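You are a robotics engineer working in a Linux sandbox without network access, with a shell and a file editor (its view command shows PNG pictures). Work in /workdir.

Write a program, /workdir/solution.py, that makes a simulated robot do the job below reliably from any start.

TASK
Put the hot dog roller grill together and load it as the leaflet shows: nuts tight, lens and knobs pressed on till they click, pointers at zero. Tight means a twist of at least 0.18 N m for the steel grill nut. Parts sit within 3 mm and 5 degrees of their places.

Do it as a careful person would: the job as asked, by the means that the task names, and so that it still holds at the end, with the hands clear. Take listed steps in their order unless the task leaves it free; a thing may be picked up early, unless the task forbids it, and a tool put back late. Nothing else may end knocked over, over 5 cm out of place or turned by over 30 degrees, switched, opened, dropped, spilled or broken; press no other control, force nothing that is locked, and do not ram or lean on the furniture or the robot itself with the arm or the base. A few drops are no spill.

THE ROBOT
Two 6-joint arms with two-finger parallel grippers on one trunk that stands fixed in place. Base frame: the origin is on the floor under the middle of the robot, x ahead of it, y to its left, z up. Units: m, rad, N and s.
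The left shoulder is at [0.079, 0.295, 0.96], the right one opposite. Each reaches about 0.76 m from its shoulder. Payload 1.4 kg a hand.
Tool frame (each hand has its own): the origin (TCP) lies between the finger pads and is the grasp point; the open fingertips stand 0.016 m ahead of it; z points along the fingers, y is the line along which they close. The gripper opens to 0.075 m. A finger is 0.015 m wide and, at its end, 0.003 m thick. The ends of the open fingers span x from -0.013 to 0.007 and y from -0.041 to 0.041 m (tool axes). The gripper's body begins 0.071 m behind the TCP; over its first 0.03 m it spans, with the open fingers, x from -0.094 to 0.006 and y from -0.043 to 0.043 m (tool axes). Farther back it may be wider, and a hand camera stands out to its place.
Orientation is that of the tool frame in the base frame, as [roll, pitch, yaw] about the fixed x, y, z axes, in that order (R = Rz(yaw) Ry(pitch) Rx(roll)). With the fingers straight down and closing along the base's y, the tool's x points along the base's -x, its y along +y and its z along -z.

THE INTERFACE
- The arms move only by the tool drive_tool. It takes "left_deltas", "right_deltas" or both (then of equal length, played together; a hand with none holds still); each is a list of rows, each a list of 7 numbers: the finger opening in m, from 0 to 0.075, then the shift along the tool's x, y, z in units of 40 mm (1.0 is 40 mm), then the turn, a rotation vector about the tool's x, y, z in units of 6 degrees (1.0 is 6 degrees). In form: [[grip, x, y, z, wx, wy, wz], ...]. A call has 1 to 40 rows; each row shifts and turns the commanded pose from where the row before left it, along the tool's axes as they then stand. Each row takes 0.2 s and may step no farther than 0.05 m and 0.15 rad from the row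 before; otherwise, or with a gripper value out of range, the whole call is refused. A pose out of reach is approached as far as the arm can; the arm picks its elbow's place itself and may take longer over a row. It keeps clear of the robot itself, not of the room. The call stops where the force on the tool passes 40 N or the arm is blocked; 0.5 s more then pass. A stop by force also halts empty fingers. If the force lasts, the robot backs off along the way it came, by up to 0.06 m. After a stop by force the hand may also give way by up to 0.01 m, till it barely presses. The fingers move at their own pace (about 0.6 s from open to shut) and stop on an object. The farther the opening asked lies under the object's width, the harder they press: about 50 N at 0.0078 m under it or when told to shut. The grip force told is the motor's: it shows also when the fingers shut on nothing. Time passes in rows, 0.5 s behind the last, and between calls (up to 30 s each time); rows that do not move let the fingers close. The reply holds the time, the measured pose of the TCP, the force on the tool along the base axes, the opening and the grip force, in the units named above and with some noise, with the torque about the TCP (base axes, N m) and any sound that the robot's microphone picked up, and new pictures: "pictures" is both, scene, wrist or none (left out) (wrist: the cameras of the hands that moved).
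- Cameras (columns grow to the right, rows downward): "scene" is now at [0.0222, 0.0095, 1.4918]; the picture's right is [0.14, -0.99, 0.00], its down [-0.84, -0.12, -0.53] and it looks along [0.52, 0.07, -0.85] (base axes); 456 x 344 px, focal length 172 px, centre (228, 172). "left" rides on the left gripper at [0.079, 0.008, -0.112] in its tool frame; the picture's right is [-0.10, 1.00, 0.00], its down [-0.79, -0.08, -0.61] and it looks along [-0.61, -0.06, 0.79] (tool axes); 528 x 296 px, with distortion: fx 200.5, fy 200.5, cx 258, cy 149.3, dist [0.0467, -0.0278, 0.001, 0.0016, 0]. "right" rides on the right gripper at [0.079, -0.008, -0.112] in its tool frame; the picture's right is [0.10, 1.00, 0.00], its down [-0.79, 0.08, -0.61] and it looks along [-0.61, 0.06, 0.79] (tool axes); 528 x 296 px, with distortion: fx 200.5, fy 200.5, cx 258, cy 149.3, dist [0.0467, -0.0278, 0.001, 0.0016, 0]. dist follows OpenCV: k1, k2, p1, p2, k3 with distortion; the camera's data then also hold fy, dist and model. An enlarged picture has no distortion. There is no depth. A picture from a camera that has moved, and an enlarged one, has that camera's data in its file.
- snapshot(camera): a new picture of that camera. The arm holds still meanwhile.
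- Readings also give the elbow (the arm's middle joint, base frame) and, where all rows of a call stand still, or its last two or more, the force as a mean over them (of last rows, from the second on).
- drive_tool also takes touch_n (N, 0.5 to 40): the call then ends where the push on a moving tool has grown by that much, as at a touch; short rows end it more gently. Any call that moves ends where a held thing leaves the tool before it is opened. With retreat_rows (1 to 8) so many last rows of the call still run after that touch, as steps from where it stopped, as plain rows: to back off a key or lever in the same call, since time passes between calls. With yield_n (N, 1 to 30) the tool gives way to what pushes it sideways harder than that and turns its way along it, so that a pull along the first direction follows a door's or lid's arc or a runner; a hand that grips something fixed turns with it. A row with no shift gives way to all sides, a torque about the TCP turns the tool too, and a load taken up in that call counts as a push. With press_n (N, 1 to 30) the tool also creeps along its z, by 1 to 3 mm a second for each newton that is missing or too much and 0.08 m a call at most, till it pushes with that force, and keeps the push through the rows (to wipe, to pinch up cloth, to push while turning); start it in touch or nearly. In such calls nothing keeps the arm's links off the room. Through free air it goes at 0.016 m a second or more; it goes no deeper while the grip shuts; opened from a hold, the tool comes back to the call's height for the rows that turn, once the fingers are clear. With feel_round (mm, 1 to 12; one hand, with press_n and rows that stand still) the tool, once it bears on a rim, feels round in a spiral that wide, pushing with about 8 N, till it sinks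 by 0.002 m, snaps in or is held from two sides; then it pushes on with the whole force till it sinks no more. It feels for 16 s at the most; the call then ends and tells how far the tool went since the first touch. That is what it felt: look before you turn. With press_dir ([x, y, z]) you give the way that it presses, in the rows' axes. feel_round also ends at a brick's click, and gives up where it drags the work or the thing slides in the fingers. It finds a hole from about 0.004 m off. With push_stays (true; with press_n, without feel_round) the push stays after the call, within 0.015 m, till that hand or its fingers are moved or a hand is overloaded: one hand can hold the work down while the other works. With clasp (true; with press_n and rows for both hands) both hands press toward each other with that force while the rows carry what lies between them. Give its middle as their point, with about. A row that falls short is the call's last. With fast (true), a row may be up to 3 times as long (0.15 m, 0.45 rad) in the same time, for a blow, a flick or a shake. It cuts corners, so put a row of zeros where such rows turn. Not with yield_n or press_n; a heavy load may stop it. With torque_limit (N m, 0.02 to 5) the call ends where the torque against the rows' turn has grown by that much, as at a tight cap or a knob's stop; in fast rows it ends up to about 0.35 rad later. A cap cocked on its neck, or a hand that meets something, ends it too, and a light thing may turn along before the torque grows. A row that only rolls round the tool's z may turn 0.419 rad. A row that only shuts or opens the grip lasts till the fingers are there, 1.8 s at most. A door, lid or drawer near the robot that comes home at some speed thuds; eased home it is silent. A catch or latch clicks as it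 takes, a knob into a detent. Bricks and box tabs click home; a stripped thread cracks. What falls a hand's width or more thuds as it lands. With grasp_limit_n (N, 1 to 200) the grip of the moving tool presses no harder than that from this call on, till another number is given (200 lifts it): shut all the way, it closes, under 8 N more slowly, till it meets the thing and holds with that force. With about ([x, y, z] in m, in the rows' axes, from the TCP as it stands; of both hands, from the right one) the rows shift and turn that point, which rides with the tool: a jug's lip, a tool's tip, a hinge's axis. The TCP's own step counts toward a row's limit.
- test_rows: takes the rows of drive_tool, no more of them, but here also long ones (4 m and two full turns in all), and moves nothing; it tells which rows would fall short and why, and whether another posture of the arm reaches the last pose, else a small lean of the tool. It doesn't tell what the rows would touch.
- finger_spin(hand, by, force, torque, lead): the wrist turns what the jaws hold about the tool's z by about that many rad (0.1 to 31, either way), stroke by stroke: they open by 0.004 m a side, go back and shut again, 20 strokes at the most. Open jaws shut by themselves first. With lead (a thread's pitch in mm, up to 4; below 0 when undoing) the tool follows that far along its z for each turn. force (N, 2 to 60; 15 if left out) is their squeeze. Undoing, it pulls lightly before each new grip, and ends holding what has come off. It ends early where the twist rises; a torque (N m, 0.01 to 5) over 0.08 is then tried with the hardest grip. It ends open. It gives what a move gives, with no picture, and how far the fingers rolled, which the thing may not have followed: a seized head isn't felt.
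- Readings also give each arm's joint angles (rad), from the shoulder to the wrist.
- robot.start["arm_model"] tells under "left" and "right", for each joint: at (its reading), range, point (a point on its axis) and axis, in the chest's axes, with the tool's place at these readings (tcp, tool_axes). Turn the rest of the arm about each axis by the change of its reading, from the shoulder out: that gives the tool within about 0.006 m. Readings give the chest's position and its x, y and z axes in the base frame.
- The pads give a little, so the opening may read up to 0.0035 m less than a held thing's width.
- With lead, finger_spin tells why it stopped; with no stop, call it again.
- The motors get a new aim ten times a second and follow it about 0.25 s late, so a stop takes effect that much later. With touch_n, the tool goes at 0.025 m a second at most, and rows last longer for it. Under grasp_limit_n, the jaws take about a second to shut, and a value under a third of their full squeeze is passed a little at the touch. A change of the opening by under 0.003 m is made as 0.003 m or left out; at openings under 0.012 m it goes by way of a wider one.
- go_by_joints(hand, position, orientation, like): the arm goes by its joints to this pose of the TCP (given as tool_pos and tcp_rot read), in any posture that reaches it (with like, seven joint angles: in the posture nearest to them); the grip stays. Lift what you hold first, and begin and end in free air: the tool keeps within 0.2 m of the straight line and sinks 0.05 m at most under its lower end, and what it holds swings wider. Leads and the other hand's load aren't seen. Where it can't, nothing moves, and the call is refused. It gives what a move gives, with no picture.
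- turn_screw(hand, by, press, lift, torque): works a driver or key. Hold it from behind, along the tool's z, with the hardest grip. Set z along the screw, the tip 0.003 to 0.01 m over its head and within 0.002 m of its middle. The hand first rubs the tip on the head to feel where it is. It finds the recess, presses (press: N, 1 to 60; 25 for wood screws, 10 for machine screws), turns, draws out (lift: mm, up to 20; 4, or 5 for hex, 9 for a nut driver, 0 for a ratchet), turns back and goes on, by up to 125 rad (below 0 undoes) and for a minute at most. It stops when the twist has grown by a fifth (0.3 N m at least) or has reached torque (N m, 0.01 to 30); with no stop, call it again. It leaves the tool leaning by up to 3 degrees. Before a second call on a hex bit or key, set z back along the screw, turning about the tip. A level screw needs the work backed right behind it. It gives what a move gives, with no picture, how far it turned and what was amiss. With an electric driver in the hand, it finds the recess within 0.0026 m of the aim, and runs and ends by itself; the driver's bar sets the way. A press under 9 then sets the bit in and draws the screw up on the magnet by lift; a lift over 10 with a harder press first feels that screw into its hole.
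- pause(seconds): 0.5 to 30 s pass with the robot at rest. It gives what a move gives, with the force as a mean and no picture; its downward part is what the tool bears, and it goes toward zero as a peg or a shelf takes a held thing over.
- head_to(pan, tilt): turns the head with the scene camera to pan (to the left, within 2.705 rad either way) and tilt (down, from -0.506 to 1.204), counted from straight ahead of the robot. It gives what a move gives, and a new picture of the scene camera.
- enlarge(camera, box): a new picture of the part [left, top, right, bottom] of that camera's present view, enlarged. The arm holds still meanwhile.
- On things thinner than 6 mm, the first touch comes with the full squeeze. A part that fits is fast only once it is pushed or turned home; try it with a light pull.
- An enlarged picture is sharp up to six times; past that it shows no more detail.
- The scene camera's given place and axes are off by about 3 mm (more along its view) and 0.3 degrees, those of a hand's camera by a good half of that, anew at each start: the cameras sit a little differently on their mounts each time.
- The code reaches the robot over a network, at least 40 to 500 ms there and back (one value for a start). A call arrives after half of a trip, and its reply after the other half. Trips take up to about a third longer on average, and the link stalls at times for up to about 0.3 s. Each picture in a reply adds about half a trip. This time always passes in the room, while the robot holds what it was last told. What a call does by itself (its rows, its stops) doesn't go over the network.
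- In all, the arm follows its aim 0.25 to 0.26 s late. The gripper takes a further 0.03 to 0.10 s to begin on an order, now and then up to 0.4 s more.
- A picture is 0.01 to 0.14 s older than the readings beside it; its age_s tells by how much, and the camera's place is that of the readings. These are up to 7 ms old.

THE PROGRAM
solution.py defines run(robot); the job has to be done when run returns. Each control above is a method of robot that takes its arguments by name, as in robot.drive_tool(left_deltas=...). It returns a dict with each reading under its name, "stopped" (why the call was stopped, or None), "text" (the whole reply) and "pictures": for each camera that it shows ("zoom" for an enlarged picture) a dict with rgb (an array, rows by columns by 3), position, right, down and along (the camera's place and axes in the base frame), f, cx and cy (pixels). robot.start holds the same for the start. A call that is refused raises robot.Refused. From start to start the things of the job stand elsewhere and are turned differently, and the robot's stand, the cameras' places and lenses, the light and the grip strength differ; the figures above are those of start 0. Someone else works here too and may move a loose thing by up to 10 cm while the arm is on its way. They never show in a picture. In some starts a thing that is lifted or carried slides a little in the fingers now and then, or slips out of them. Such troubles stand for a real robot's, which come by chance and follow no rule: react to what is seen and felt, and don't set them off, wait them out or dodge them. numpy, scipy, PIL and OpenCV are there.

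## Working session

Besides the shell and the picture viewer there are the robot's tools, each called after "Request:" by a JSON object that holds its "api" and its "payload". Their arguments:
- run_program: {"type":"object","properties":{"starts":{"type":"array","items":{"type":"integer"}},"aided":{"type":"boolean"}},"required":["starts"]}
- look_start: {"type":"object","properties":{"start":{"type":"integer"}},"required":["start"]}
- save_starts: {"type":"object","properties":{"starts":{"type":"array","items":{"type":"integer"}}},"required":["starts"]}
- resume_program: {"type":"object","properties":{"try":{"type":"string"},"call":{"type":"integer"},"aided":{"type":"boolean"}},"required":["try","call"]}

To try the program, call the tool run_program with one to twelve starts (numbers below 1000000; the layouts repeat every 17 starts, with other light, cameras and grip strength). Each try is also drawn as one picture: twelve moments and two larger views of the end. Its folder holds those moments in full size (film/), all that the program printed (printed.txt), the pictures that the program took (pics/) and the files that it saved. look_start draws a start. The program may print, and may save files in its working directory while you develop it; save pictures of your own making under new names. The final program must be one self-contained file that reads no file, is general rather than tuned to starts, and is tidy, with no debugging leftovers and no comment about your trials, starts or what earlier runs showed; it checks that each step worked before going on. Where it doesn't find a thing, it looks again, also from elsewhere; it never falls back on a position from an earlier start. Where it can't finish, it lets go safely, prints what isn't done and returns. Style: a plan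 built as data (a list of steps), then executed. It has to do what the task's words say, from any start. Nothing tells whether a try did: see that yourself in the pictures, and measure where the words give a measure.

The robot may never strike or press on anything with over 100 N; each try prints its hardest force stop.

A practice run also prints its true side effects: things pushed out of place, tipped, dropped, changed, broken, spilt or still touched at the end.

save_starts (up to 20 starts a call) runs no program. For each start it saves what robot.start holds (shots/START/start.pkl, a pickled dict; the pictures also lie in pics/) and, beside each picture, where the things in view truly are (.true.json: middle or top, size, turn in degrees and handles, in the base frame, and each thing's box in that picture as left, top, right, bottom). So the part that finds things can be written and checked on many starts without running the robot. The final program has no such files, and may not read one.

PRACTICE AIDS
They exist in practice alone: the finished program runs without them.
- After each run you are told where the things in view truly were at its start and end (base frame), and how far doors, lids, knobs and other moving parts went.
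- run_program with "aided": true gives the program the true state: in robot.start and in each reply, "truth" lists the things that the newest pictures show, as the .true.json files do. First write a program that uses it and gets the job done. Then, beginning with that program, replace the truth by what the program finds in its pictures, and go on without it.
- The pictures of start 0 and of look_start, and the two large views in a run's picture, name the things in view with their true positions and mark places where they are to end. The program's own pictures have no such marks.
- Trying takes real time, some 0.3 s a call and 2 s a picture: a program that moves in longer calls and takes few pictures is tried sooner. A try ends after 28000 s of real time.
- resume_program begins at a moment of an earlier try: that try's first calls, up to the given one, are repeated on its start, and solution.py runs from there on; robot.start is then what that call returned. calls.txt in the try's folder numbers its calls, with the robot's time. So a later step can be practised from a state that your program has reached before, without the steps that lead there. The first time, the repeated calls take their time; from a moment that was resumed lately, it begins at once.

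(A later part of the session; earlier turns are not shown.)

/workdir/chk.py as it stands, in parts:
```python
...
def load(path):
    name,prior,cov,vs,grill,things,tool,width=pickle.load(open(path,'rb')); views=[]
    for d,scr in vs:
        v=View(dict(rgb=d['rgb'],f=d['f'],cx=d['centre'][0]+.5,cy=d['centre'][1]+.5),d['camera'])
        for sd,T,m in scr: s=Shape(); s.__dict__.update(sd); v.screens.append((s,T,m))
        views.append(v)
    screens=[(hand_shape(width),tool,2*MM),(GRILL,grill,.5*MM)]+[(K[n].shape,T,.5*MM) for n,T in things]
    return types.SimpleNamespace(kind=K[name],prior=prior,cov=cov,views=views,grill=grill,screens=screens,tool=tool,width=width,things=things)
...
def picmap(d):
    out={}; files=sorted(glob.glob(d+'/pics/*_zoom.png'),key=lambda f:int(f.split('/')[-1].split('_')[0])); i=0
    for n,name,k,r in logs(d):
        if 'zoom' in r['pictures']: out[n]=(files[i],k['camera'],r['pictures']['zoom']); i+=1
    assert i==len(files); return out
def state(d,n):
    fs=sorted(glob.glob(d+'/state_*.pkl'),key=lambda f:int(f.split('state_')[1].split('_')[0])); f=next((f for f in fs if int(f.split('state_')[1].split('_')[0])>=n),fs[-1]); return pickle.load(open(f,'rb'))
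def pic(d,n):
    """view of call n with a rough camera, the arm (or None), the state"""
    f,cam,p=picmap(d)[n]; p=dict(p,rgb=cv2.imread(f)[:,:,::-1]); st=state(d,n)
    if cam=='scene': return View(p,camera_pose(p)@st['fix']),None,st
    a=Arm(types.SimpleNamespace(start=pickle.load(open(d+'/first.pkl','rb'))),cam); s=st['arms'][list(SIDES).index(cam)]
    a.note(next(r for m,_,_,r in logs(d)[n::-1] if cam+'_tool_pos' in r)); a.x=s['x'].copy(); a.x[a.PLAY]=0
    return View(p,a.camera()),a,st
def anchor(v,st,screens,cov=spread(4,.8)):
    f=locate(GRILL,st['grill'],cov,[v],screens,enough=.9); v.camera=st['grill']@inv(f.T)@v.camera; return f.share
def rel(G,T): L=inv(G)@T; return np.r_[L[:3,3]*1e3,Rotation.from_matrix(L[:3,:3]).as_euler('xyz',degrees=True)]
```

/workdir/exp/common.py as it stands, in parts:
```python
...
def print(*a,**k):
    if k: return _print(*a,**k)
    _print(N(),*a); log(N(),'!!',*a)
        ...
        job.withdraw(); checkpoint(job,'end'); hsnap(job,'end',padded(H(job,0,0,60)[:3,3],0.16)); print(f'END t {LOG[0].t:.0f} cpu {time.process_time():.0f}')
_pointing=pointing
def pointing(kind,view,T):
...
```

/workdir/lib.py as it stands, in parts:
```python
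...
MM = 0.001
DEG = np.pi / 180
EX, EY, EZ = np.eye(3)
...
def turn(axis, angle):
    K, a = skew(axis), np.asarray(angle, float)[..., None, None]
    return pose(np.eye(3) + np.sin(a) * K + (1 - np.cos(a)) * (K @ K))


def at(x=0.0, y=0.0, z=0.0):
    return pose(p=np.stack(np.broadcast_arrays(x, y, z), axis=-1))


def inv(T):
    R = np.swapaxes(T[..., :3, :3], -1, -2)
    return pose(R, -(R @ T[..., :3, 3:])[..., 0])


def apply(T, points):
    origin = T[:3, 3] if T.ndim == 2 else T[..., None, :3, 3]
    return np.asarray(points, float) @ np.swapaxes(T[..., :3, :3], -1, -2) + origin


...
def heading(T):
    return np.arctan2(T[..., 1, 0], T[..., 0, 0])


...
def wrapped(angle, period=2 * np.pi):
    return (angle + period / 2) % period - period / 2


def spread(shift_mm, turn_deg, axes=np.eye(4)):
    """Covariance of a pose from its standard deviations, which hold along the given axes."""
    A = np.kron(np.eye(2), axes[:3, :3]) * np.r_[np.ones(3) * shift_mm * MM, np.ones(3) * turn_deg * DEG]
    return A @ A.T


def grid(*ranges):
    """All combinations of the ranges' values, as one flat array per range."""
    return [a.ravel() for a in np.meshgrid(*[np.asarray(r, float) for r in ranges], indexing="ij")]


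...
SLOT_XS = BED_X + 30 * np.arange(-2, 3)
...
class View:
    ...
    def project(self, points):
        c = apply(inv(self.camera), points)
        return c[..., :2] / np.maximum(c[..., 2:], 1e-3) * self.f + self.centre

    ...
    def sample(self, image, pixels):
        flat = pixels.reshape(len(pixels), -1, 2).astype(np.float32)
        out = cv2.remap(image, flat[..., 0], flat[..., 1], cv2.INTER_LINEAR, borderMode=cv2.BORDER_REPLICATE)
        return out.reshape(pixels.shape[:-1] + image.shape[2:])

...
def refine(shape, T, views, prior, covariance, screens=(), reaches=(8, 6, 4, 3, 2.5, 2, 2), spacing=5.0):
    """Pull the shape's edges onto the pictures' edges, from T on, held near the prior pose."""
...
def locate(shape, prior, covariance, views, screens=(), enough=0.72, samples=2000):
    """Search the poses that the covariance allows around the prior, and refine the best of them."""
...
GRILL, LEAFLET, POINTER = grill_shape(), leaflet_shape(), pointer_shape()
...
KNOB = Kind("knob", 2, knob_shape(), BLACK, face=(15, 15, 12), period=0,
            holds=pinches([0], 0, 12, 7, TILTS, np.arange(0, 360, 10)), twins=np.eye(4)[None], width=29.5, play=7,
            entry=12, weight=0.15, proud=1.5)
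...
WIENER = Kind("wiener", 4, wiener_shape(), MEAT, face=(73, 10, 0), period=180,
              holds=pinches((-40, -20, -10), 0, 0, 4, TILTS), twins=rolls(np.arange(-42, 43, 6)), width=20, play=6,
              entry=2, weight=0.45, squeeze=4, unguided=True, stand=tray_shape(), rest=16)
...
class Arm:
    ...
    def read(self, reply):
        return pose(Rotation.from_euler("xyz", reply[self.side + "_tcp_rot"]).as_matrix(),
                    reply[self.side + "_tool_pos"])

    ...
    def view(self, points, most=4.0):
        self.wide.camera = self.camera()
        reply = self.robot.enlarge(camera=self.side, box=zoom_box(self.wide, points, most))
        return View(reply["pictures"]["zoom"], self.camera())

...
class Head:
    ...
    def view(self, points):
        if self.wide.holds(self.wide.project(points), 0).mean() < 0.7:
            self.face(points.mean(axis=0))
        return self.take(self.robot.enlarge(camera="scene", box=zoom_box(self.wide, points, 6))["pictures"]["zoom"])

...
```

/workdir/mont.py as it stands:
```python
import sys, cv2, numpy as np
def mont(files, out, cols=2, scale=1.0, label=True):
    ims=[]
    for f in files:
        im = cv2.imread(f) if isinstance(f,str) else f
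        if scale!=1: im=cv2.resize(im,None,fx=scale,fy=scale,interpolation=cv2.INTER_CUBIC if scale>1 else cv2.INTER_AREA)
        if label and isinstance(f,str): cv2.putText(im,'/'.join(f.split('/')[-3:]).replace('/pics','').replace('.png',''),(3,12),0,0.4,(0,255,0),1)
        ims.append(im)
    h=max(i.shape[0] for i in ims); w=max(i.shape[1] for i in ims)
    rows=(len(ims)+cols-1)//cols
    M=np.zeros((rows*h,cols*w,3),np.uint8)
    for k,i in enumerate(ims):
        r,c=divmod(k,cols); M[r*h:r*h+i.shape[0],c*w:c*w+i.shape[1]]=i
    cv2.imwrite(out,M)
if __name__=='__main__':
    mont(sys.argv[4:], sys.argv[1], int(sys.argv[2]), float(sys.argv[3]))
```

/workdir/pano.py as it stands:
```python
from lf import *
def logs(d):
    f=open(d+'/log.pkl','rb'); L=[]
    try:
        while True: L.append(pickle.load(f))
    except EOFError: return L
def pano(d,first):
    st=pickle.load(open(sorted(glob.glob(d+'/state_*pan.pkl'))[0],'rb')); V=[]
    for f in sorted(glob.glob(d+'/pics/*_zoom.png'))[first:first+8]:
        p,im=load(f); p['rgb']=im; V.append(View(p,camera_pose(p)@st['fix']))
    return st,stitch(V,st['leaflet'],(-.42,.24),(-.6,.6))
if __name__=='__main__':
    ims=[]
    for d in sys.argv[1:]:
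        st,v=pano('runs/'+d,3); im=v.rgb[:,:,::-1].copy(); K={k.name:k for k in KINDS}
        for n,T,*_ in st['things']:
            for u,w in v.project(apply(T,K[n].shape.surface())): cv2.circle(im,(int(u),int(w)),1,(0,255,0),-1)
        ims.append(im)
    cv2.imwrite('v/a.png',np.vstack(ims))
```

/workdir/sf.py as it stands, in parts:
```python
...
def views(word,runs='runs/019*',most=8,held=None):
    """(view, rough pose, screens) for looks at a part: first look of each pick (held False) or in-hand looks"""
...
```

```bash
cd /workdir; python3 - <<'EOF'
import json,glob
for n in (0,1,2,3,5,8):
    tr=json.load(open(f'/workdir/shots/{n}/pics/000_scene.true.json'))['things']; print(n,[t['size'] for t in tr if 'wiener' in t['name']][:2])
EOF
cat > t1.py <<'EOF'
from chk import *
import sys,re
for d in sorted(glob.glob('runs/020*')+glob.glob('runs/019*')):
    n=max(picmap(d)); v,_,st=pic(d,n); G=st['grill']; placed=[(K[a].shape,T,MM) for a,T,_,p,_ in st['things'] if p]
    sh=anchor(v,st,placed,spread(2,.3)); out=[]
    for x in SLOT_XS[:0:-1]:
        T=G@at((x-15)*MM,0,.0907)@turn(EZ,90*DEG); f=locate(WIENER.shape,T,spread((4,1,.3),(.1,.3,1),T),[v],[s for s in placed if s[0] is not WIENER.shape]); out.append(f'{rel(G,f.T)[1]:5.1f}({f.share:.2f})')
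    print(d[5:],f'{sh:.2f}',' '.join(out))
    t=open(d+'/trace.txt').read().split('STEP wiener')[1:]
    for s in t:
        print('     ',re.findall(r'pick wiener (\w+) cost \S+ hold (\[.*?\]) tilt (\d+) lean (\d+)',s)[-1:],'lower y',re.findall(r'lower True \[\S+ (\S+)',s),'check',re.findall(r'check wiener share \S+ n \d+ off \[(\S+ \S+ \S+)',s))
EOF
python3 t1.py
```

```text
0 [[0.15, 0.02, 0.02], [0.15, 0.02, 0.02]]
1 [[0.15, 0.02, 0.02], [0.15, 0.02, 0.02]]
2 [[0.15, 0.02, 0.02], [0.15, 0.02, 0.02]]
3 [[0.15, 0.02, 0.02], [0.15, 0.02, 0.02]]
5 [[0.15, 0.02, 0.02], [0.15, 0.02, 0.02]]
8 [[0.15, 0.02, 0.02], [0.15, 0.02, 0.02]]
019_start17 0.73  -0.1(0.76)  -0.2(0.07)   0.4(0.09)  -0.1(0.34)
      [('right', '[-18 0 12]', '35', '0')] lower y ['-0.5'] check ['-0.3 1.2 0.3']
      [('right', '[-18 0 12]', '35', '0')] lower y [] check []
019_start19 0.61  -0.9(0.60)   0.6(0.57)   0.1(0.78)   0.3(0.78)
019_start23 0.61   0.2(0.65)  -0.0(0.42)  -0.4(0.55)   0.2(0.46)
019_start24 0.73  -0.5(0.60)  -3.0(0.91)  -2.0(0.90)   0.1(0.75)
      [('right', '[-20 0 12]', '40', '0')] lower y ['-1.9'] check ['-0.2 -1.3 -0.8']
      [('right', '[-20 0 12]', '40', '0')] lower y ['-0.6'] check ['-0.4 -1.0 -0.7']
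      [('right', '[-16 0 12]', '25', '0')] lower y ['-0.4'] check ['-0.1 -0.9 0.1']
      [] lower y [] check []
020_start20 0.76  -0.1(0.49)  -0.3(0.93)  -2.7(0.95)  -1.4(0.92)
      [('right', '[-18 0 13]', '30', '0')] lower y ['-0.3'] check ['0.2 -0.4 1.3']
      [('right', '[-15 0 13]', '20', '0')] lower y ['1.1'] check ['0.4 -0.6 1.0']
      [('right', '[-15 0 13]', '20', '0')] lower y ['-1.7'] check ['-0.2 -1.7 0.8']
      [('right', '[-16 0 13]', '25', '0')] lower y ['-1.1'] check ['-0.9 -1.0 0.8']
020_start22 0.77   0.6(0.88)  -0.2(0.81)  -0.6(0.66)   0.0(0.90)
      [('right', '[-10 0 12]', '0', '0')] lower y ['0.4', '0.5'] check ['2.6 1.2 4.7', '0.2 0.5 -1.1']
      [('right', '[-10 0 12]', '0', '0')] lower y ['0.3'] check ['-0.1 0.2 -0.5']
      [('right', '[-10 0 12]', '0', '0')] lower y ['0.2'] check ['-0.2 -0.3 -0.4']
      [('right', '[-10 0 12]', '0', '0')] lower y ['0.3', '0.4'] check ['-2.6 3.3 2.6', '-0.4 -0.1 -1.2']
020_start25 0.74  -1.6(0.93)  -1.2(0.93)  -1.4(0.91)  -3.3(0.90)
      [('right', '[-19 0 13]', '35', '0')] lower y ['0.5'] check ['0.4 -2.7 1.5']
      [('right', '[-16 0 13]', '25', '0')] lower y ['-0.8'] check ['-0.5 -1.5 0.7']
      [('right', '[-16 0 13]', '25', '0')] lower y ['0.2'] check ['-0.7 -1.7 0.9']
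      [('right', '[-16 0 13]', '25', '0')] lower y ['0.3'] check ['-0.4 -2.2 1.6']
020_start29 0.76   1.4(0.93)   1.8(0.93)   0.7(0.91)  -2.6(0.89)
      [('left', '[-16 0 13]', '25', '0')] lower y ['0.8'] check ['0.8 1.1 0.8']
      [('left', '[-19 0 13]', '35', '0')] lower y ['0.7'] check ['0.1 1.7 -0.1']
      [('left', '[-21 0 13]', '40', '6')] lower y ['-0.5'] check ['-0.4 1.1 -0.5']
      [('right', '[-29 0 13]', '35', '0')] lower y ['-2.5'] check ['-0.7 -1.5 -0.1']
```

```bash
cd /workdir; d=runs/020_start25; awk '/STEP wiener 4/,/END/' $d/trace.txt | cut -c1-165 | tail -42;  python3 - <<'EOF'
import re,glob
for d in sorted(glob.glob('/workdir/runs/020*')):
    t=open(d+'/trace.txt').read().split('STEP wiener')[1:]
    print(d[-7:],[re.findall(r'lower True.*\n.*jaws \w \S+ -> \S+ f \d+ moved (\[\S+ \S+ \S+)',s)[-1] for s in t])
EOF
```

```text
#704 >> recover {'keep_hold': True}
#707  jaws r 0.0 -> 0.0 f 42 moved [-0.1 -0.0 -0.0 -0.0 0.0 -0.0] F [0.7 -0.9 -0.6]
#708   mv r way [-3 4 35] miss [1.2 1.1 3.7 0.0 -0.3 -0.1] lead [0 0 0] F [0.1 -0.4 -0.5] M [0.00 0.01 -0.01] w 0.0
#709 OVER share 0.73 n 268 off [0.5 0.0 0.1 0.0 -0.1 0.0]
#709 >> find_again wiener [-62.9 -232.8 119.3] yaw 31.0
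#711  REALIGN r True False [-1.6 0.5 0.3 0.2 0.2 -0.6] -> [-1.1 0.6 -0.0 0.3 0.3 -0.4] 0.9s
#711  swing r q [-57 -17 115 80 90 -0] miss [-1.1 0.6 -0.0 0.3 0.3 -0.4] t 1301
#712 << sight wiener [-61.3 -275.4 16.0] yaw 9.0
#712 >> pick wiener right cost 2.8 hold [-16 0 13] tilt 25 lean 0 [-61.3 -275.4 16.0] yaw 9.0
#713  swing r q [5 29 108 17 86 -5] miss [-1.5 1.4 -3.3 0.4 0.5 0.3] t 1307
#714 SEE r wiener ok share 0.85 n 117 off [0.5 0.9 -0.3 0.3 -1.5 0.6] sd [0.52 0.15 0.61 0.38 0.45 0.09] tool [-0.1 -0.1 -0.1 -0.0 0.0 -0.0] 0.0s
#715   mv r way [-1 3 -29] miss [-0.8 0.5 -2.4 0.2 0.3 0.3] lead [0 0 0] F [1.6 0.4 0.7] M [0.01 0.00 0.01] w 31.9
#716   mv r way [-1 1 -22] miss [-0.3 0.1 -0.6 0.0 0.1 0.1] lead [-1 0 -2] F [-2.5 0.6 0.7] M [-0.01 0.01 -0.03] w 31.9
#717  jaws r 0.0 -> 18.5 f 8 moved [-0.3 0.4 -0.6 0.1 -0.1 0.1] F [-0.8 -0.3 0.2]
#718   mv r way [0 -0 35] miss [1.4 0.1 3.5 0.0 -0.2 0.0] lead [0 0 0] F [-0.4 0.5 -0.8] M [0.01 -0.03 0.01] w 18.5
#719 SEE r wiener ok share 0.77 n 85 off [-0.3 -0.1 1.4 0.2 -0.7 -0.7] sd [0.39 0.17 0.37 1.48 0.38 0.15] tool [-0.0 -0.0 0.0 0.0 -0.0 -0.0] 0.3s
#720  swing r q [33 47 64 41 77 -60] miss [2.4 4.0 1.0 0.9 -0.5 0.3] t 1320
#721 SEE r wiener ok share 0.67 n 63 off [0.2 0.5 -0.7 0.4 -0.0 0.1] sd [0.16 0.54 0.55 0.43 1.50 0.17] tool [0.0 -0.0 0.0 -0.0 -0.0 -0.0] 0.2s
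#721 SEE r grill ok share 0.83 n 78 off [0.7 -0.3 0.1 -0.0 -0.1 -0.0] sd [0.23 0.47 0.51 0.14 0.11 0.10] tool [-0.5 0.2 -0.1 0.0 0.1 0.0] 0.1s
#722   mv r way [0 3 -14] miss [-2.0 1.2 -4.8 -0.2 0.4 0.1] lead [0 0 0] F [-0.1 0.1 -0.8] M [-0.04 0.04 0.02] w 18.5
#723   mv r way [-2 1 -11] miss [-0.5 0.6 -0.4 -0.0 0.1 0.0] lead [-2 1 -4] F [0.3 0.2 0.4] M [-0.02 0.00 -0.03] w 18.5
#724 SEE r wiener ok share 0.69 n 62 off [-0.2 0.5 0.7 0.7 -0.1 0.2] sd [0.23 0.59 0.84 0.91 1.49 0.26] tool [0.0 -0.0 0.0 -0.0 -0.0 -0.0] 0.2s
#724 SEE r grill ok share 0.82 n 74 off [-0.2 0.1 0.2 0.0 0.0 -0.0] sd [0.26 0.35 0.51 0.13 0.11 0.09] tool [0.1 -0.1 -0.2 -0.0 -0.0 0.0] 0.1s
#725 OVER share 0.78 n 221 off [0.5 0.1 -0.1 0.0 0.0 0.0]
#725 SEE r wiener FAIL share 0.09 n 4 off [0.0 -0.1 0.0 -0.0 -0.0 -0.0] sd [0.67 1.60 1.13 1.00 1.55 0.49] tool [0.0 0.0 0.0 0.0 0.0 0.0] 0.2s
#726   mv r way [-0 0 -3] miss [0.6 0.5 2.2 0.1 -0.3 -0.2] lead [-2 1 -4] F [-1.9 -1.7 -1.1] M [0.02 0.01 0.00] w 18.5
#727   mv r way [1 0 2] miss [0.2 -0.8 1.2 0.1 -0.3 -0.2] lead [-1 1 -2] F [-0.5 -0.5 -0.6] M [-0.01 0.01 0.02] w 18.5
#728   mv r way [0 -1 1] miss [0.1 -0.7 2.4 -0.1 -0.1 0.0] lead [-1 1 -2] F [2.0 0.5 0.2] M [0.01 0.03 -0.03] w 18.5
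#729   mv r way [0 -1 2] miss [0.8 -0.5 2.4 -0.0 -0.2 0.0] lead [-1 0 0] F [1.3 0.2 0.9] M [0.02 -0.01 -0.01] w 18.5
#730   mv r way [1 -0 2] miss [0.7 0.5 2.5 0.3 -0.2 0.1] lead [-0 -0 2] F [0.7 1.1 -1.9] M [-0.02 0.01 -0.01] w 18.5
#731   mv r way [1 0 3] miss [0.9 1.0 2.1 0.4 -0.2 0.1] lead [0 0 4] F [0.2 0.3 -1.0] M [0.01 -0.03 -0.01] w 18.5
#732   mv r way [1 1 -3] miss [-0.1 -0.3 -1.5 -0.1 0.3 -0.0] lead [1 1 5] F [2.0 0.0 -1.0] M [-0.02 0.01 0.01] w 18.5 push [0.0 0.0 0.0]
#732 << lower True [-18.3 0.3 100.2] yaw 90.0
#734  jaws r 25.0 -> 24.4 f 0 moved [0.4 -0.6 0.1 -0.1 -0.1 -0.1] F [-1.0 0.4 -1.0]
#735   mv r way [-11 -0 33] miss [-0.2 0.6 5.6 0.0 -0.2 -0.1] lead [0 0 0] F [-0.3 -0.5 -0.3] M [0.04 0.00 0.02] w 24.4
#736 SEE r grill ok share 0.76 n 114 off [-0.7 -0.5 -1.0 -0.1 0.1 -0.0] sd [0.15 0.75 0.45 0.15 0.11 0.09] tool [0.4 0.3 0.9 0.1 -0.1 0.0] 0.1s
#737 OVER share 0.79 n 226 off [0.5 0.1 -0.1 0.0 -0.0 0.0]
#737 << check wiener share 0.75 n 131 off [-0.4 -2.2 1.6 -0.8 -0.0 -0.2] sd [0.13 0.41 0.50 0.37 1.50 0.13]
#738  swing r q [-57 -17 115 80 90 -1] miss [-0.6 0.7 0.1 -0.0 0.2 -0.6] t 1340
#739  swing l q [-57 -17 115 80 90 0] miss [-1.4 0.3 0.8 0.0 0.1 -0.0] t 1342
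#740  swing r q [-57 -17 115 80 90 -0] miss [-0.6 0.8 0.2 0.1 0.1 -0.6] t 1344
#741 !! END t 1344 cpu 109
start20 ['[2.8 1.0 1.5', '[2.3 1.2 3.4', '[0.7 -0.2 0.7', '[-0.0 -0.0 -0.1']
start22 ['[1.9 -0.3 2.2', '[1.2 -0.4 0.9', '[0.2 0.1 0.1', '[0.1 0.0 0.1']
start25 ['[1.0 0.4 2.4', '[0.6 -0.1 1.3', '[0.2 0.0 2.7', '[0.4 -0.6 0.1']
start29 ['[3.1 -0.5 2.9', '[0.4 0.2 0.1', '[-0.5 0.2 0.6', '[2.5 1.6 2.8']
```

```bash
cd /workdir; for d in runs/020_start20 runs/020_start25 runs/020_start29; do echo $d; awk '/STEP wiener 1/,/END/' $d/trace.txt | grep -A1 "OVER" | grep "SEE . wiener" | cut -c1-125; done; d=runs/020_start25; f=$(awk '/STEP wiener 1/,/END/' $d/trace.txt | grep -A1 "OVER" | grep "SEE . wiener" | head -1 | cut -c2-4); echo $f; python3 mont.py v/a.png 2 0.8 $d/o_0$((f-1))_wiener.jpg $d/o_0${f}_wiener.jpg $d/o_0$((f-1))_grill.jpg $d/o_0639_check0.jpg
```

```text
runs/020_start20
#659 SEE r wiener FAIL share 0.91 n 11 off [-0.2 -0.4 -0.4 -0.0 0.1 -0.0] sd [0.70 0.55 0.86 0.51 1.56 0.46] tool [0.0 0.0 0.
#685 SEE r wiener FAIL share 0.00 n 0 off [0.0 0.0 0.0 0.0 0.0 0.0] sd [0.79 1.95 1.15 0.56 1.56 0.49] tool [0.0 0.0 0.0 0.0 
#715 SEE r wiener ok share 0.97 n 12 off [-0.2 -0.4 -0.2 -0.1 0.0 0.0] sd [0.56 0.62 0.83 0.55 1.56 0.41] tool [-0.0 0.0 -0.1
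#749 SEE r wiener ok share 0.94 n 24 off [0.0 -1.3 0.2 -0.1 0.0 0.0] sd [0.50 0.48 0.71 0.51 1.55 0.39] tool [0.0 -0.0 0.0 -0
runs/020_start25
#628 SEE r wiener ok share 0.89 n 16 off [0.2 -2.0 0.0 -0.1 0.0 -0.1] sd [0.64 0.43 0.79 0.48 1.56 0.44] tool [0.1 -0.5 0.0 -
#663 SEE r wiener FAIL share 1.00 n 1 off [-0.0 0.0 -0.0 -0.0 0.0 0.0] sd [0.67 1.78 0.85 0.52 1.56 0.45] tool [0.0 0.0 0.0 0
#686 SEE r wiener FAIL share 0.99 n 6 off [0.0 -0.5 -0.0 -0.0 0.0 -0.0] sd [0.65 0.57 0.91 0.54 1.56 0.43] tool [0.0 0.0 0.0 
#725 SEE r wiener FAIL share 0.09 n 4 off [0.0 -0.1 0.0 -0.0 -0.0 -0.0] sd [0.67 1.60 1.13 1.00 1.55 0.49] tool [0.0 0.0 0.0 
runs/020_start29
#651 SEE l wiener ok share 0.91 n 14 off [-0.4 0.9 -0.6 0.1 0.1 -0.0] sd [0.63 0.47 0.80 0.51 1.55 0.46] tool [-0.3 0.1 -0.5 
#685 SEE l wiener ok share 0.76 n 41 off [0.3 1.0 0.5 0.0 -0.0 0.0] sd [0.54 0.41 0.62 0.48 1.56 0.40] tool [0.1 0.2 0.2 0.0 
#711 SEE l wiener ok share 0.91 n 48 off [0.0 1.3 0.2 0.1 0.0 -0.0] sd [0.49 0.40 0.58 0.41 1.56 0.36] tool [0.0 0.2 0.1 0.0 
#740 SEE r wiener ok share 0.84 n 24 off [-0.1 -1.8 -0.1 -0.1 -0.0 -0.0] sd [0.50 0.52 0.65 0.47 1.56 0.39] tool [-0.0 -0.0 -
628[ WARN:0@0.009] global loadsave.cpp:275 findDecoder imread_('runs/020_start25/o_0627_wiener.jpg'): can't open/read file: check file path/integrity
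Traceback (most recent call last):
  File "/workdir/mont.py", line 16, in <module>
    mont(sys.argv[4:], sys.argv[1], int(sys.argv[2]), float(sys.argv[3]))
    ~~~~^^^^^^^^^^^^^^^^^^^^^^^^^^^^^^^^^^^^^^^^^^^^^^^^^^^^^^^^^^^^^^^^^
  File "/workdir/mont.py", line 6, in mont
    if scale!=1: im=cv2.resize(im,None,fx=scale,fy=scale,interpolation=cv2.INTER_CUBIC if scale>1 else cv2.INTER_AREA)
                    ~~~~~~~~~~^^^^^^^^^^^^^^^^^^^^^^^^^^^^^^^^^^^^^^^^^^^^^^^^^^^^^^^^^^^^^^^^^^^^^^^^^^^^^^^^^^^^^^^^
cv2.error: OpenCV(4.12.0) /io/opencv/modules/imgproc/src/resize.cpp:4208: error: (-215:Assertion failed) !ssize.empty() in function 'resize'
```

View /workdir/v/a.png

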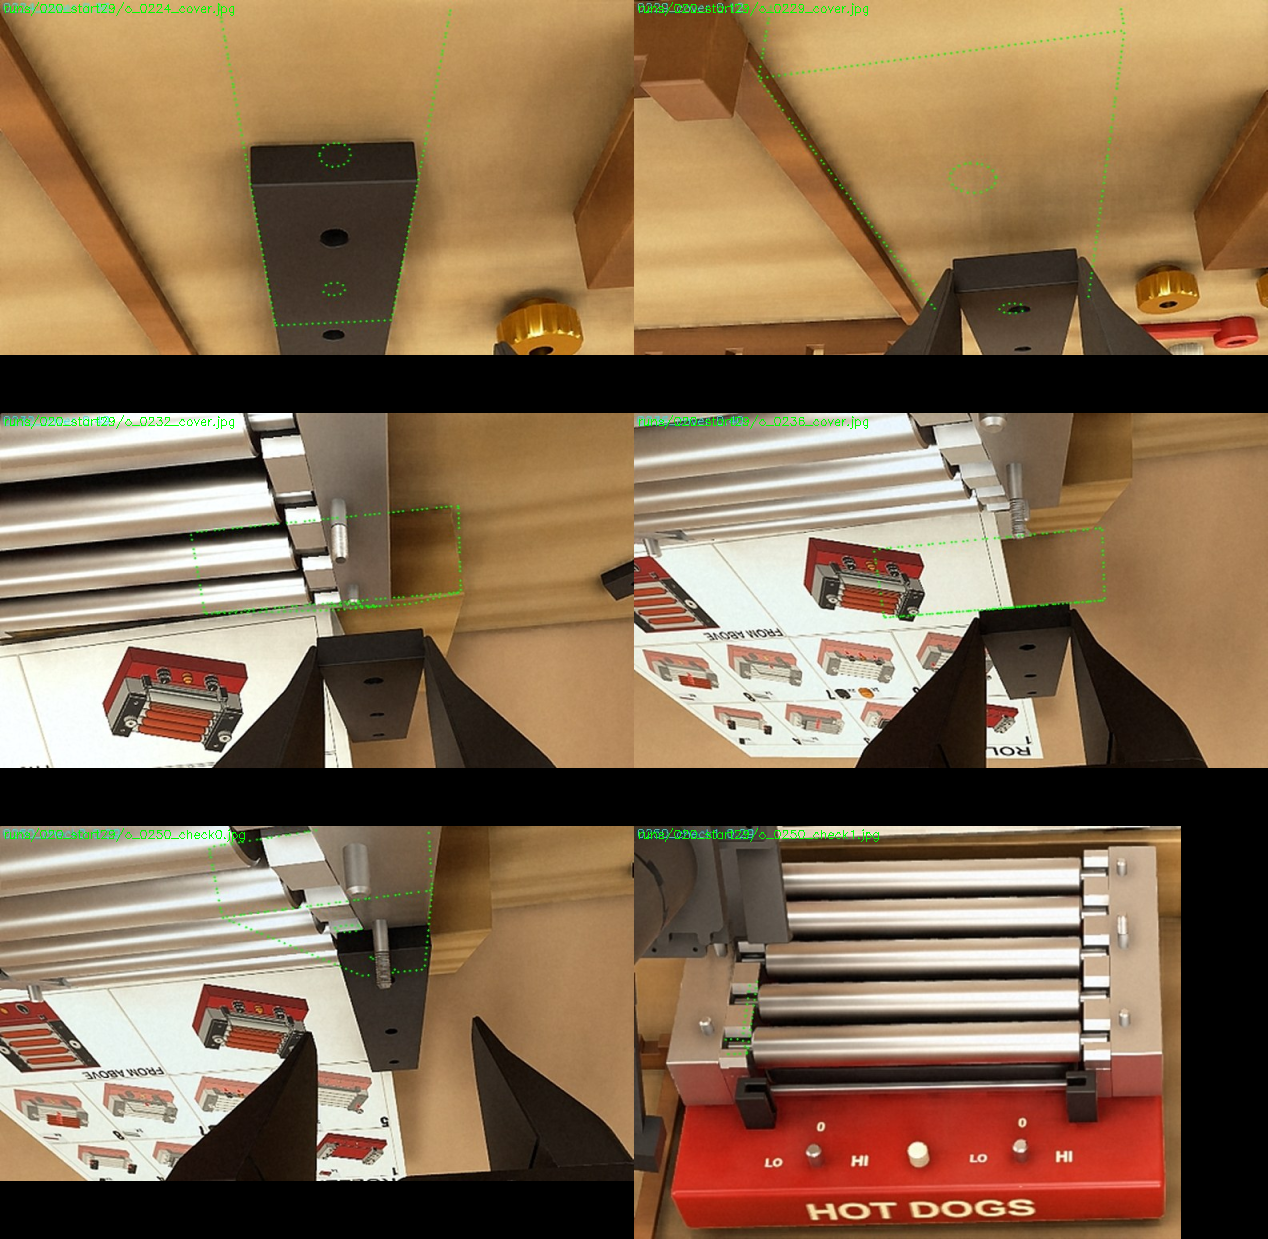

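```bash
cd /workdir; d=runs/020_start25; ls $d | grep "o_062[4-9]\|o_063"; python3 mont.py v/a.png 2 0.8 $d/o_0626_wiener.jpg $d/o_0628_wiener.jpg $d/o_0626_grill.jpg $d/o_0639_check0.jpg 2>&1 | tail -1
```

```text
o_0626_grill.jpg
o_0626_wiener.jpg
o_0628_wiener.jpg
o_0637_grill.jpg
o_0639_check0.jpg
o_0639_check1.jpg
```

View /workdir/v/a.png

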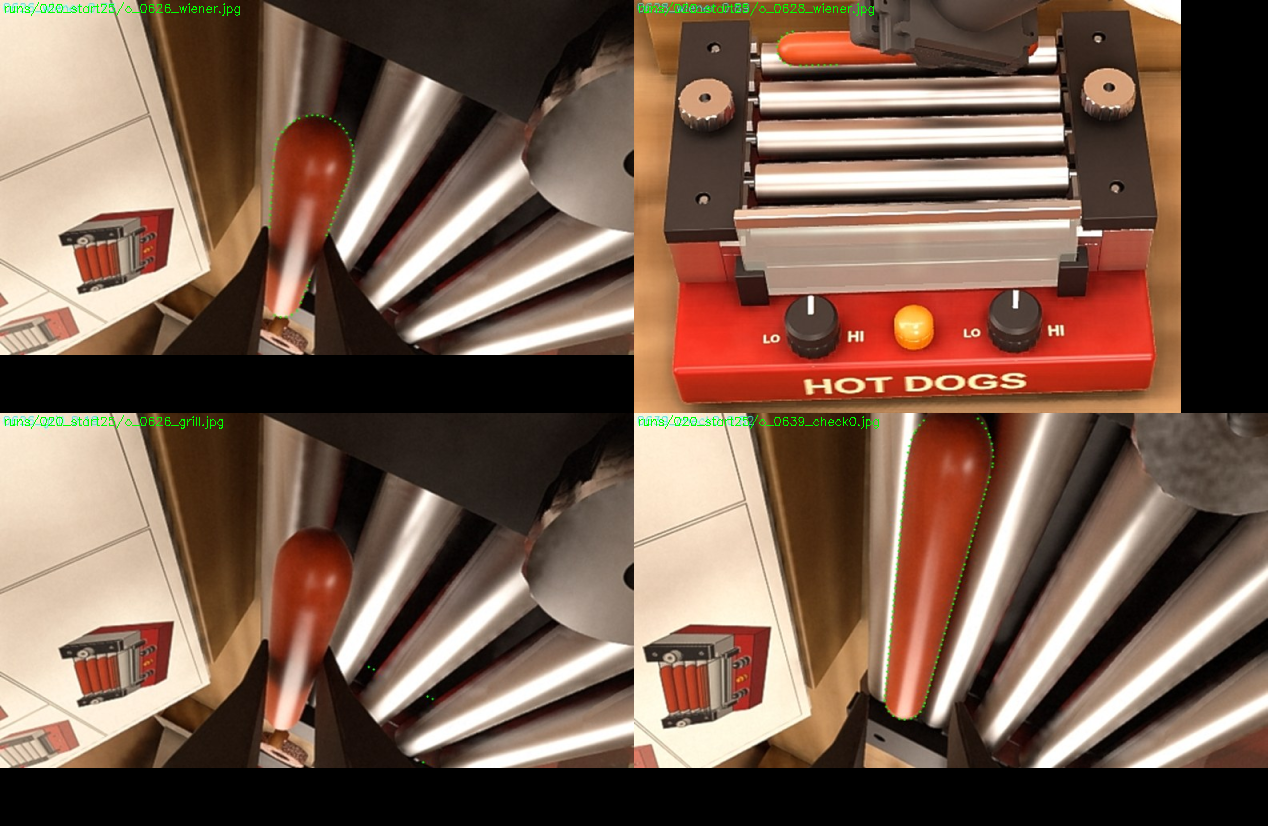

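```bash
cd /workdir; cat > t1.py <<'EOF'
from chk import *
d='runs/020_start20'; st=state(d,515)
for a,T,_,p,_ in st['things']:
    if not p and a in('lens','knob','nut'): print(a,rel(st['grill'],T))
EOF
python3 t1.py; for d in runs/020_start2{0,2,5,9}; do echo $d; awk '/STEP left knob/,/STEP splash/' $d/trace.txt | grep "pointing\|STEP\|lower\|check\|snap\|pop\|>> p" | sed 's/ sd .*//; s/^#[0-9]* *//; s/cost.*lean/../' | tr '\n' ';' | sed 's/pointing/p/g' | cut -c1-1500; echo; done
```

```text
knob [-182.53  -50.27   -0.2     0.01    0.    -83.77]
knob [-139.4    65.31   -0.19    0.     -0.02    2.97]
lens [-27.02 520.91  -0.24   0.     0.     0.02]
runs/020_start20
== STEP left knob t 1145 cpu 88;>> pick knob left .. 0 [-139.4 65.3 -0.2] yaw 3.0;p -0.3;p -0.2;p -1.3;p 1.0;<< lower True [-87.3 54.8 45.7] yaw 0.1;p 0.0;<< check knob share 0.73 n 142 off [-0.4 -0.1 -0.3 -0.1 0.0 -0.0];>> press ;HEARD snap;p 0.1;<< check knob share 0.75 n 212 off [-0.4 -0.0 0.4 -0.0 -0.3 0.0];== STEP right knob t 1215 cpu 93;>> pick knob right .. 0 [-182.5 -50.3 -0.2] yaw -83.8;p 2.8;p -1.9;p -0.2;p 2.5;<< lower True [-88.6 -55.4 46.5] yaw -0.3;p -0.2;<< check knob share 0.65 n 166 off [0.1 -0.4 1.7 0.4 0.6 -0.0];>> press ;HEARD snap;p -2.3;<< check knob share 0.75 n 208 off [-0.5 0.0 0.4 0.2 -0.2 0.0];== STEP splash guard t 1280 cpu 97;

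runs/020_start22
== STEP left knob t 1231 cpu 98;>> pick knob right .. 0 [-151.6 -62.6 0.1] yaw -9.6;p 0.7;p -0.2;p 0.5;p -3.2;<< lower False [-84.8 53.5 55.1] yaw 0.3;p 3.1;p -3.3;<< lower False [-85.3 54.5 55.3] yaw 0.4;p 3.2;p -3.1;<< lower False [-85.4 54.0 55.2] yaw 0.1;p -0.2;p 0.1;<< lower True [-88.4 53.8 45.7] yaw -0.3;p 0.1;<< check knob share 0.66 n 197 off [-0.1 -0.4 -0.2 0.2 -0.1 -0.0];>> press ;HEARD snap;p 3.0;<< check knob share 0.69 n 206 off [-0.2 0.1 0.2 0.2 -0.2 0.0];== STEP right knob t 1327 cpu 108;>> pick knob right .. 0 [-177.8 63.4 -0.1] yaw -165.7;p 0.1;p 1.0;p -0.7;p 3.2;<< lower True [-88.1 -55.0 46.5] yaw 0.1;p -2.6;<< check knob share 0.64 n 187 off [-0.2 -0.0 -0.3 -0.1 -0.0 0.0];>> press ;HEARD snap;p 0.0;<< check knob share 0.65 n 209 off [-0.3 0.1 0.2 0.2 -0.2 -0.0];== STEP splash guard t 1381 cpu 113;

runs/020_start25
== STEP left knob t 1018 cpu 80;>> pick knob left .. 0 [-149.8 -72.3 -0.1] yaw -1.4;p -0.3;p -2.1;p -2.0;p 0.5;<< lower False [-87.1 54.6 55.1] yaw -0.2;p 0.6;p -0.7;<< lower True [-88.0 55.3 46.4] yaw -0.3;p 0.1;<< check knob share 0.73 n 144 off [-0.3 0.0 -0.3 -0.1 0.1 -0.0];>> press ;HEARD snap;p 0.0;<< check knob share 0.71 n 216 off [-0.5 -0.2 0.4 -0.0 -0.2 0.0];== STEP right knob t 1076 cpu 86;>> pick knob right .. 0 [-164.2 11.1 -0.2] yaw -127.3;p 3.3;p -1.0;p 3.0;p -0.1;<< lower True [-87.9 -55.3 46.1] yaw -0.2;p -2.4;<< check knob share 0.83 n 137 off [-0.0 -0.1 -0.1 0.4 0.0 0.0];>> press ;HEARD snap;p -2.7;<< check knob share 0.68 n 224 off [-0.5 0.0 0.6 0.0 -0.1 -0.0];== STEP splash guard t 1134 cpu 90;

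runs/020_start29
== STEP left knob t 1033 cpu 76;>> pick knob left .. 0 [-179.9 54.2 -0.1] yaw 30.0;p 0.0;p 1.3;p 0.1;p -0.2;<< lower True [-88.2 55.7 45.5] yaw 0.1;p -0.2;<< check knob share 0.71 n 155 off [-0.4 0.0 -0.3 0.0 -0.2 -0.0];>> press ;HEARD snap;p 0.0;<< check knob share 0.78 n 213 off [-0.6 -0.1 0.6 -0.0 -0.2 0.0];== STEP right knob t 1075 cpu 79;>> pick knob left .. 0 [-190.4 -40.5 -0.2] yaw 179.8;p -0.3;p -1.4;p 1.5;p -0.3;<< lower True [-87.3 -54.9 46.5] yaw -0.3;p -0.7;<< check knob share 0.70 n 185 off [0.1 0.1 0.5 -0.0 0.2 -0.0];>> press ;HEARD snap;p -0.7;<< check knob share 0.72 n 216 off [-0.1 0.2 0.0 -0.3 -0.4 -0.0];== STEP splash guard t 1126 cpu 84;
```

```bash
cd /workdir; python3 - <<'EOF'
import glob,cv2,numpy as np
from mont import mont
fs=sorted(glob.glob('runs/020_start22/p_0[6-7]*.jpg'))[:16]+sorted(glob.glob('runs/020_start25/p_05*.jpg'))[-8:]
ims=[cv2.resize(cv2.imread(f),(210,210),interpolation=cv2.INTER_CUBIC) for f in fs]
for im,f in zip(ims,fs): cv2.putText(im,f[-16:-4],(3,12),0,.4,(0,255,255),1)
mont(ims,'v/a.png',6)
EOF
cat pano2.py
```

```text
from pano import *
import time
for d in sys.argv[1:]:
    st,v=pano('runs/'+d,3); sc=Scene(st['grill'],st['leaflet']); scr=[(s,T,.002) for s,T in sc.solids()[:2]]+[(s,np.eye(4),.008) for s in (CHEST,arm_shape('left',RAISED if d.endswith('2') else PARKED),arm_shape('right',PARKED))]
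    t0=time.process_time(); im=v.rgb[:,:,::-1].copy()
    for kind in KINDS:
        for T in search(kind,v,sc.spots(),scr,kind.count):
            sc.things.append(Thing(kind,T,None))
            for u,w in v.project(apply(T,kind.shape.surface())): cv2.circle(im,(int(u),int(w)),1,(0,255,0),-1)
    print(d,[sum(t.kind is k for t in sc.things) for k in KINDS],time.process_time()-t0,[np.round((inv(sc.leaflet)@t.T)[:2,3]*1e3).tolist() for t in sc.things if t.kind is ROLLER]); cv2.imwrite('v/a.png',im)
```

View /workdir/v/a.png

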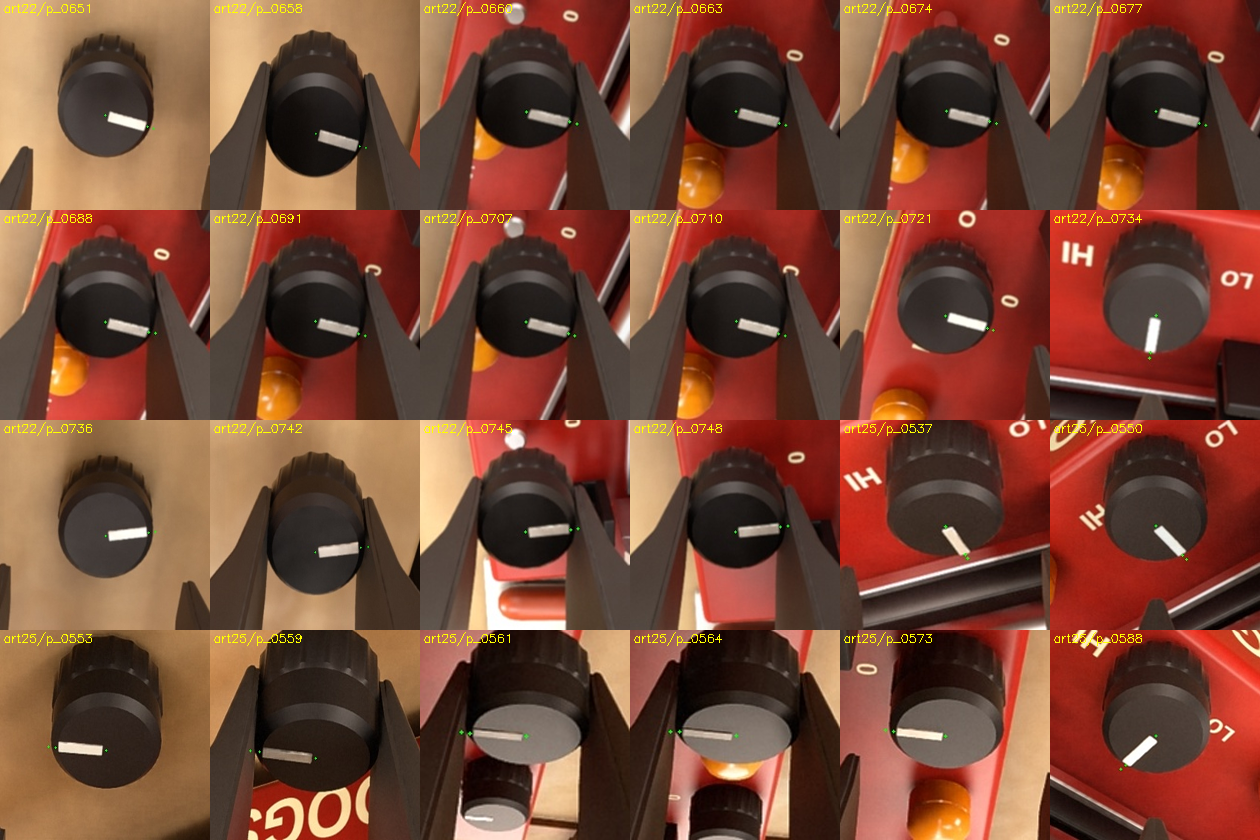

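```bash
cd /workdir; cat > t1.py <<'EOF'
from chk import *
def centroid(view,T):
    a=np.arange(0,360,1.0)*DEG; poses=T@turn(EZ,a)
    bar=np.c_[tuple(grid(np.arange(5,11.6,0.5),(-0.8,0,0.8),[22.1]))]*MM
    b=view.sample(view.image[...,0],view.project(apply(poses,bar))).mean(axis=1)
    w=(b-(b.max()+np.median(b))/2).clip(0)*(np.abs(wrapped(a-a[b.argmax()]))<0.5)
    return np.angle(w@np.exp(1j*a))/DEG,(b.max()-np.median(b))
for f in sorted(glob.glob('runs/020*/chk_*.pkl')):
    c=load(f)
    if c.kind is not KNOB: continue
    fit=locate(KNOB.shape,c.prior,c.cov,c.views,c.screens); v=c.views[0]; out=[]
    for a in (-1,0,1):
        best=fit.T@turn(EZ,a*3*DEG); r=refine(POINTER,best,[v],best,spread(0.3,(0.01,0.01,4),best),reaches=(4,3,2),spacing=2); out.append(heading(inv(c.prior)@r.T)/DEG)
    f1=locate(KNOB.shape,c.prior,c.cov,c.views[:1],c.screens)
    print(f[9:],np.round(out,1),r.count,'%.2f'%r.share,'centroid %.1f %.0f'%centroid(v,fit.T),'%.1f'%centroid(v,f1.T)[0],'head %.1f %.0f'%centroid(c.views[1],locate(KNOB.shape,c.prior,c.cov,c.views[1:],c.screens).T))
EOF
python3 t1.py; python3 pano2.py 020_start20
```

```text
start20/chk_0548.pkl [-0.8  0.   2.2] 22 0.76 centroid 0.4 148 0.4 head 4.7 121
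start20/chk_0561.pkl [-0.6  0.1  2. ] 28 0.75 centroid 0.8 150 0.8 head 1.4 158
start20/chk_0588.pkl [-1.3 -0.2  0.4] 28 0.80 centroid -0.5 158 -0.5 head -71.8 15
start20/chk_0600.pkl [-2.3 -1.3 -0.6] 28 0.82 centroid -1.8 168 -1.8 head -3.0 150
start22/chk_0721.pkl [-0.8  0.1  2.5] 28 0.60 centroid 1.1 175 1.2 head 2.3 152
start22/chk_0734.pkl [0.5 1.1 3. ] 25 0.69 centroid 2.1 160 2.0 head 2.2 154
start22/chk_0758.pkl [-2.6 -0.2  0.4] 28 0.59 centroid -1.6 158 -1.7 head -2.1 147
start22/chk_0772.pkl [-2.   0.   0.8] 25 0.62 centroid -1.0 166 -1.1 head -2.2 152
start25/chk_0537.pkl [-0.9  0.1  2. ] 21 0.69 centroid 0.4 160 0.5 head 7.1 138
start25/chk_0550.pkl [-0.8  0.   2. ] 28 0.67 centroid 0.9 164 0.9 head 2.3 163
start25/chk_0573.pkl [-3.  -2.4 -1.6] 28 0.94 centroid -1.7 105 -1.7 head 144.1 6
start25/chk_0588.pkl [-2.7 -2.  -1.3] 28 0.70 centroid -3.6 169 -3.6 head -4.7 160
start29/chk_0556.pkl [-1.1 -0.2  0.7] 28 0.88 centroid -0.3 165 -0.3 head 40.8 36
start29/chk_0569.pkl [-0.5  0.   0.5] 27 0.94 centroid -0.3 153 -0.3 head 0.5 161
start29/chk_0590.pkl [-1.3 -0.7 -0.1] 28 0.92 centroid -0.6 167 -0.7 head -1.9 151
start29/chk_0605.pkl [-1.4 -0.7 -0. ] 28 0.91 centroid -1.1 159 -1.1 head -0.7 161
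020_start20 [1, 4, 2, 5, 2, 2, 1, 1] 18.179709806 [[-219.0, 187.0], [-214.0, 338.0], [-213.0, 389.0], [-216.0, 288.0], [-218.0, 238.0]]
```

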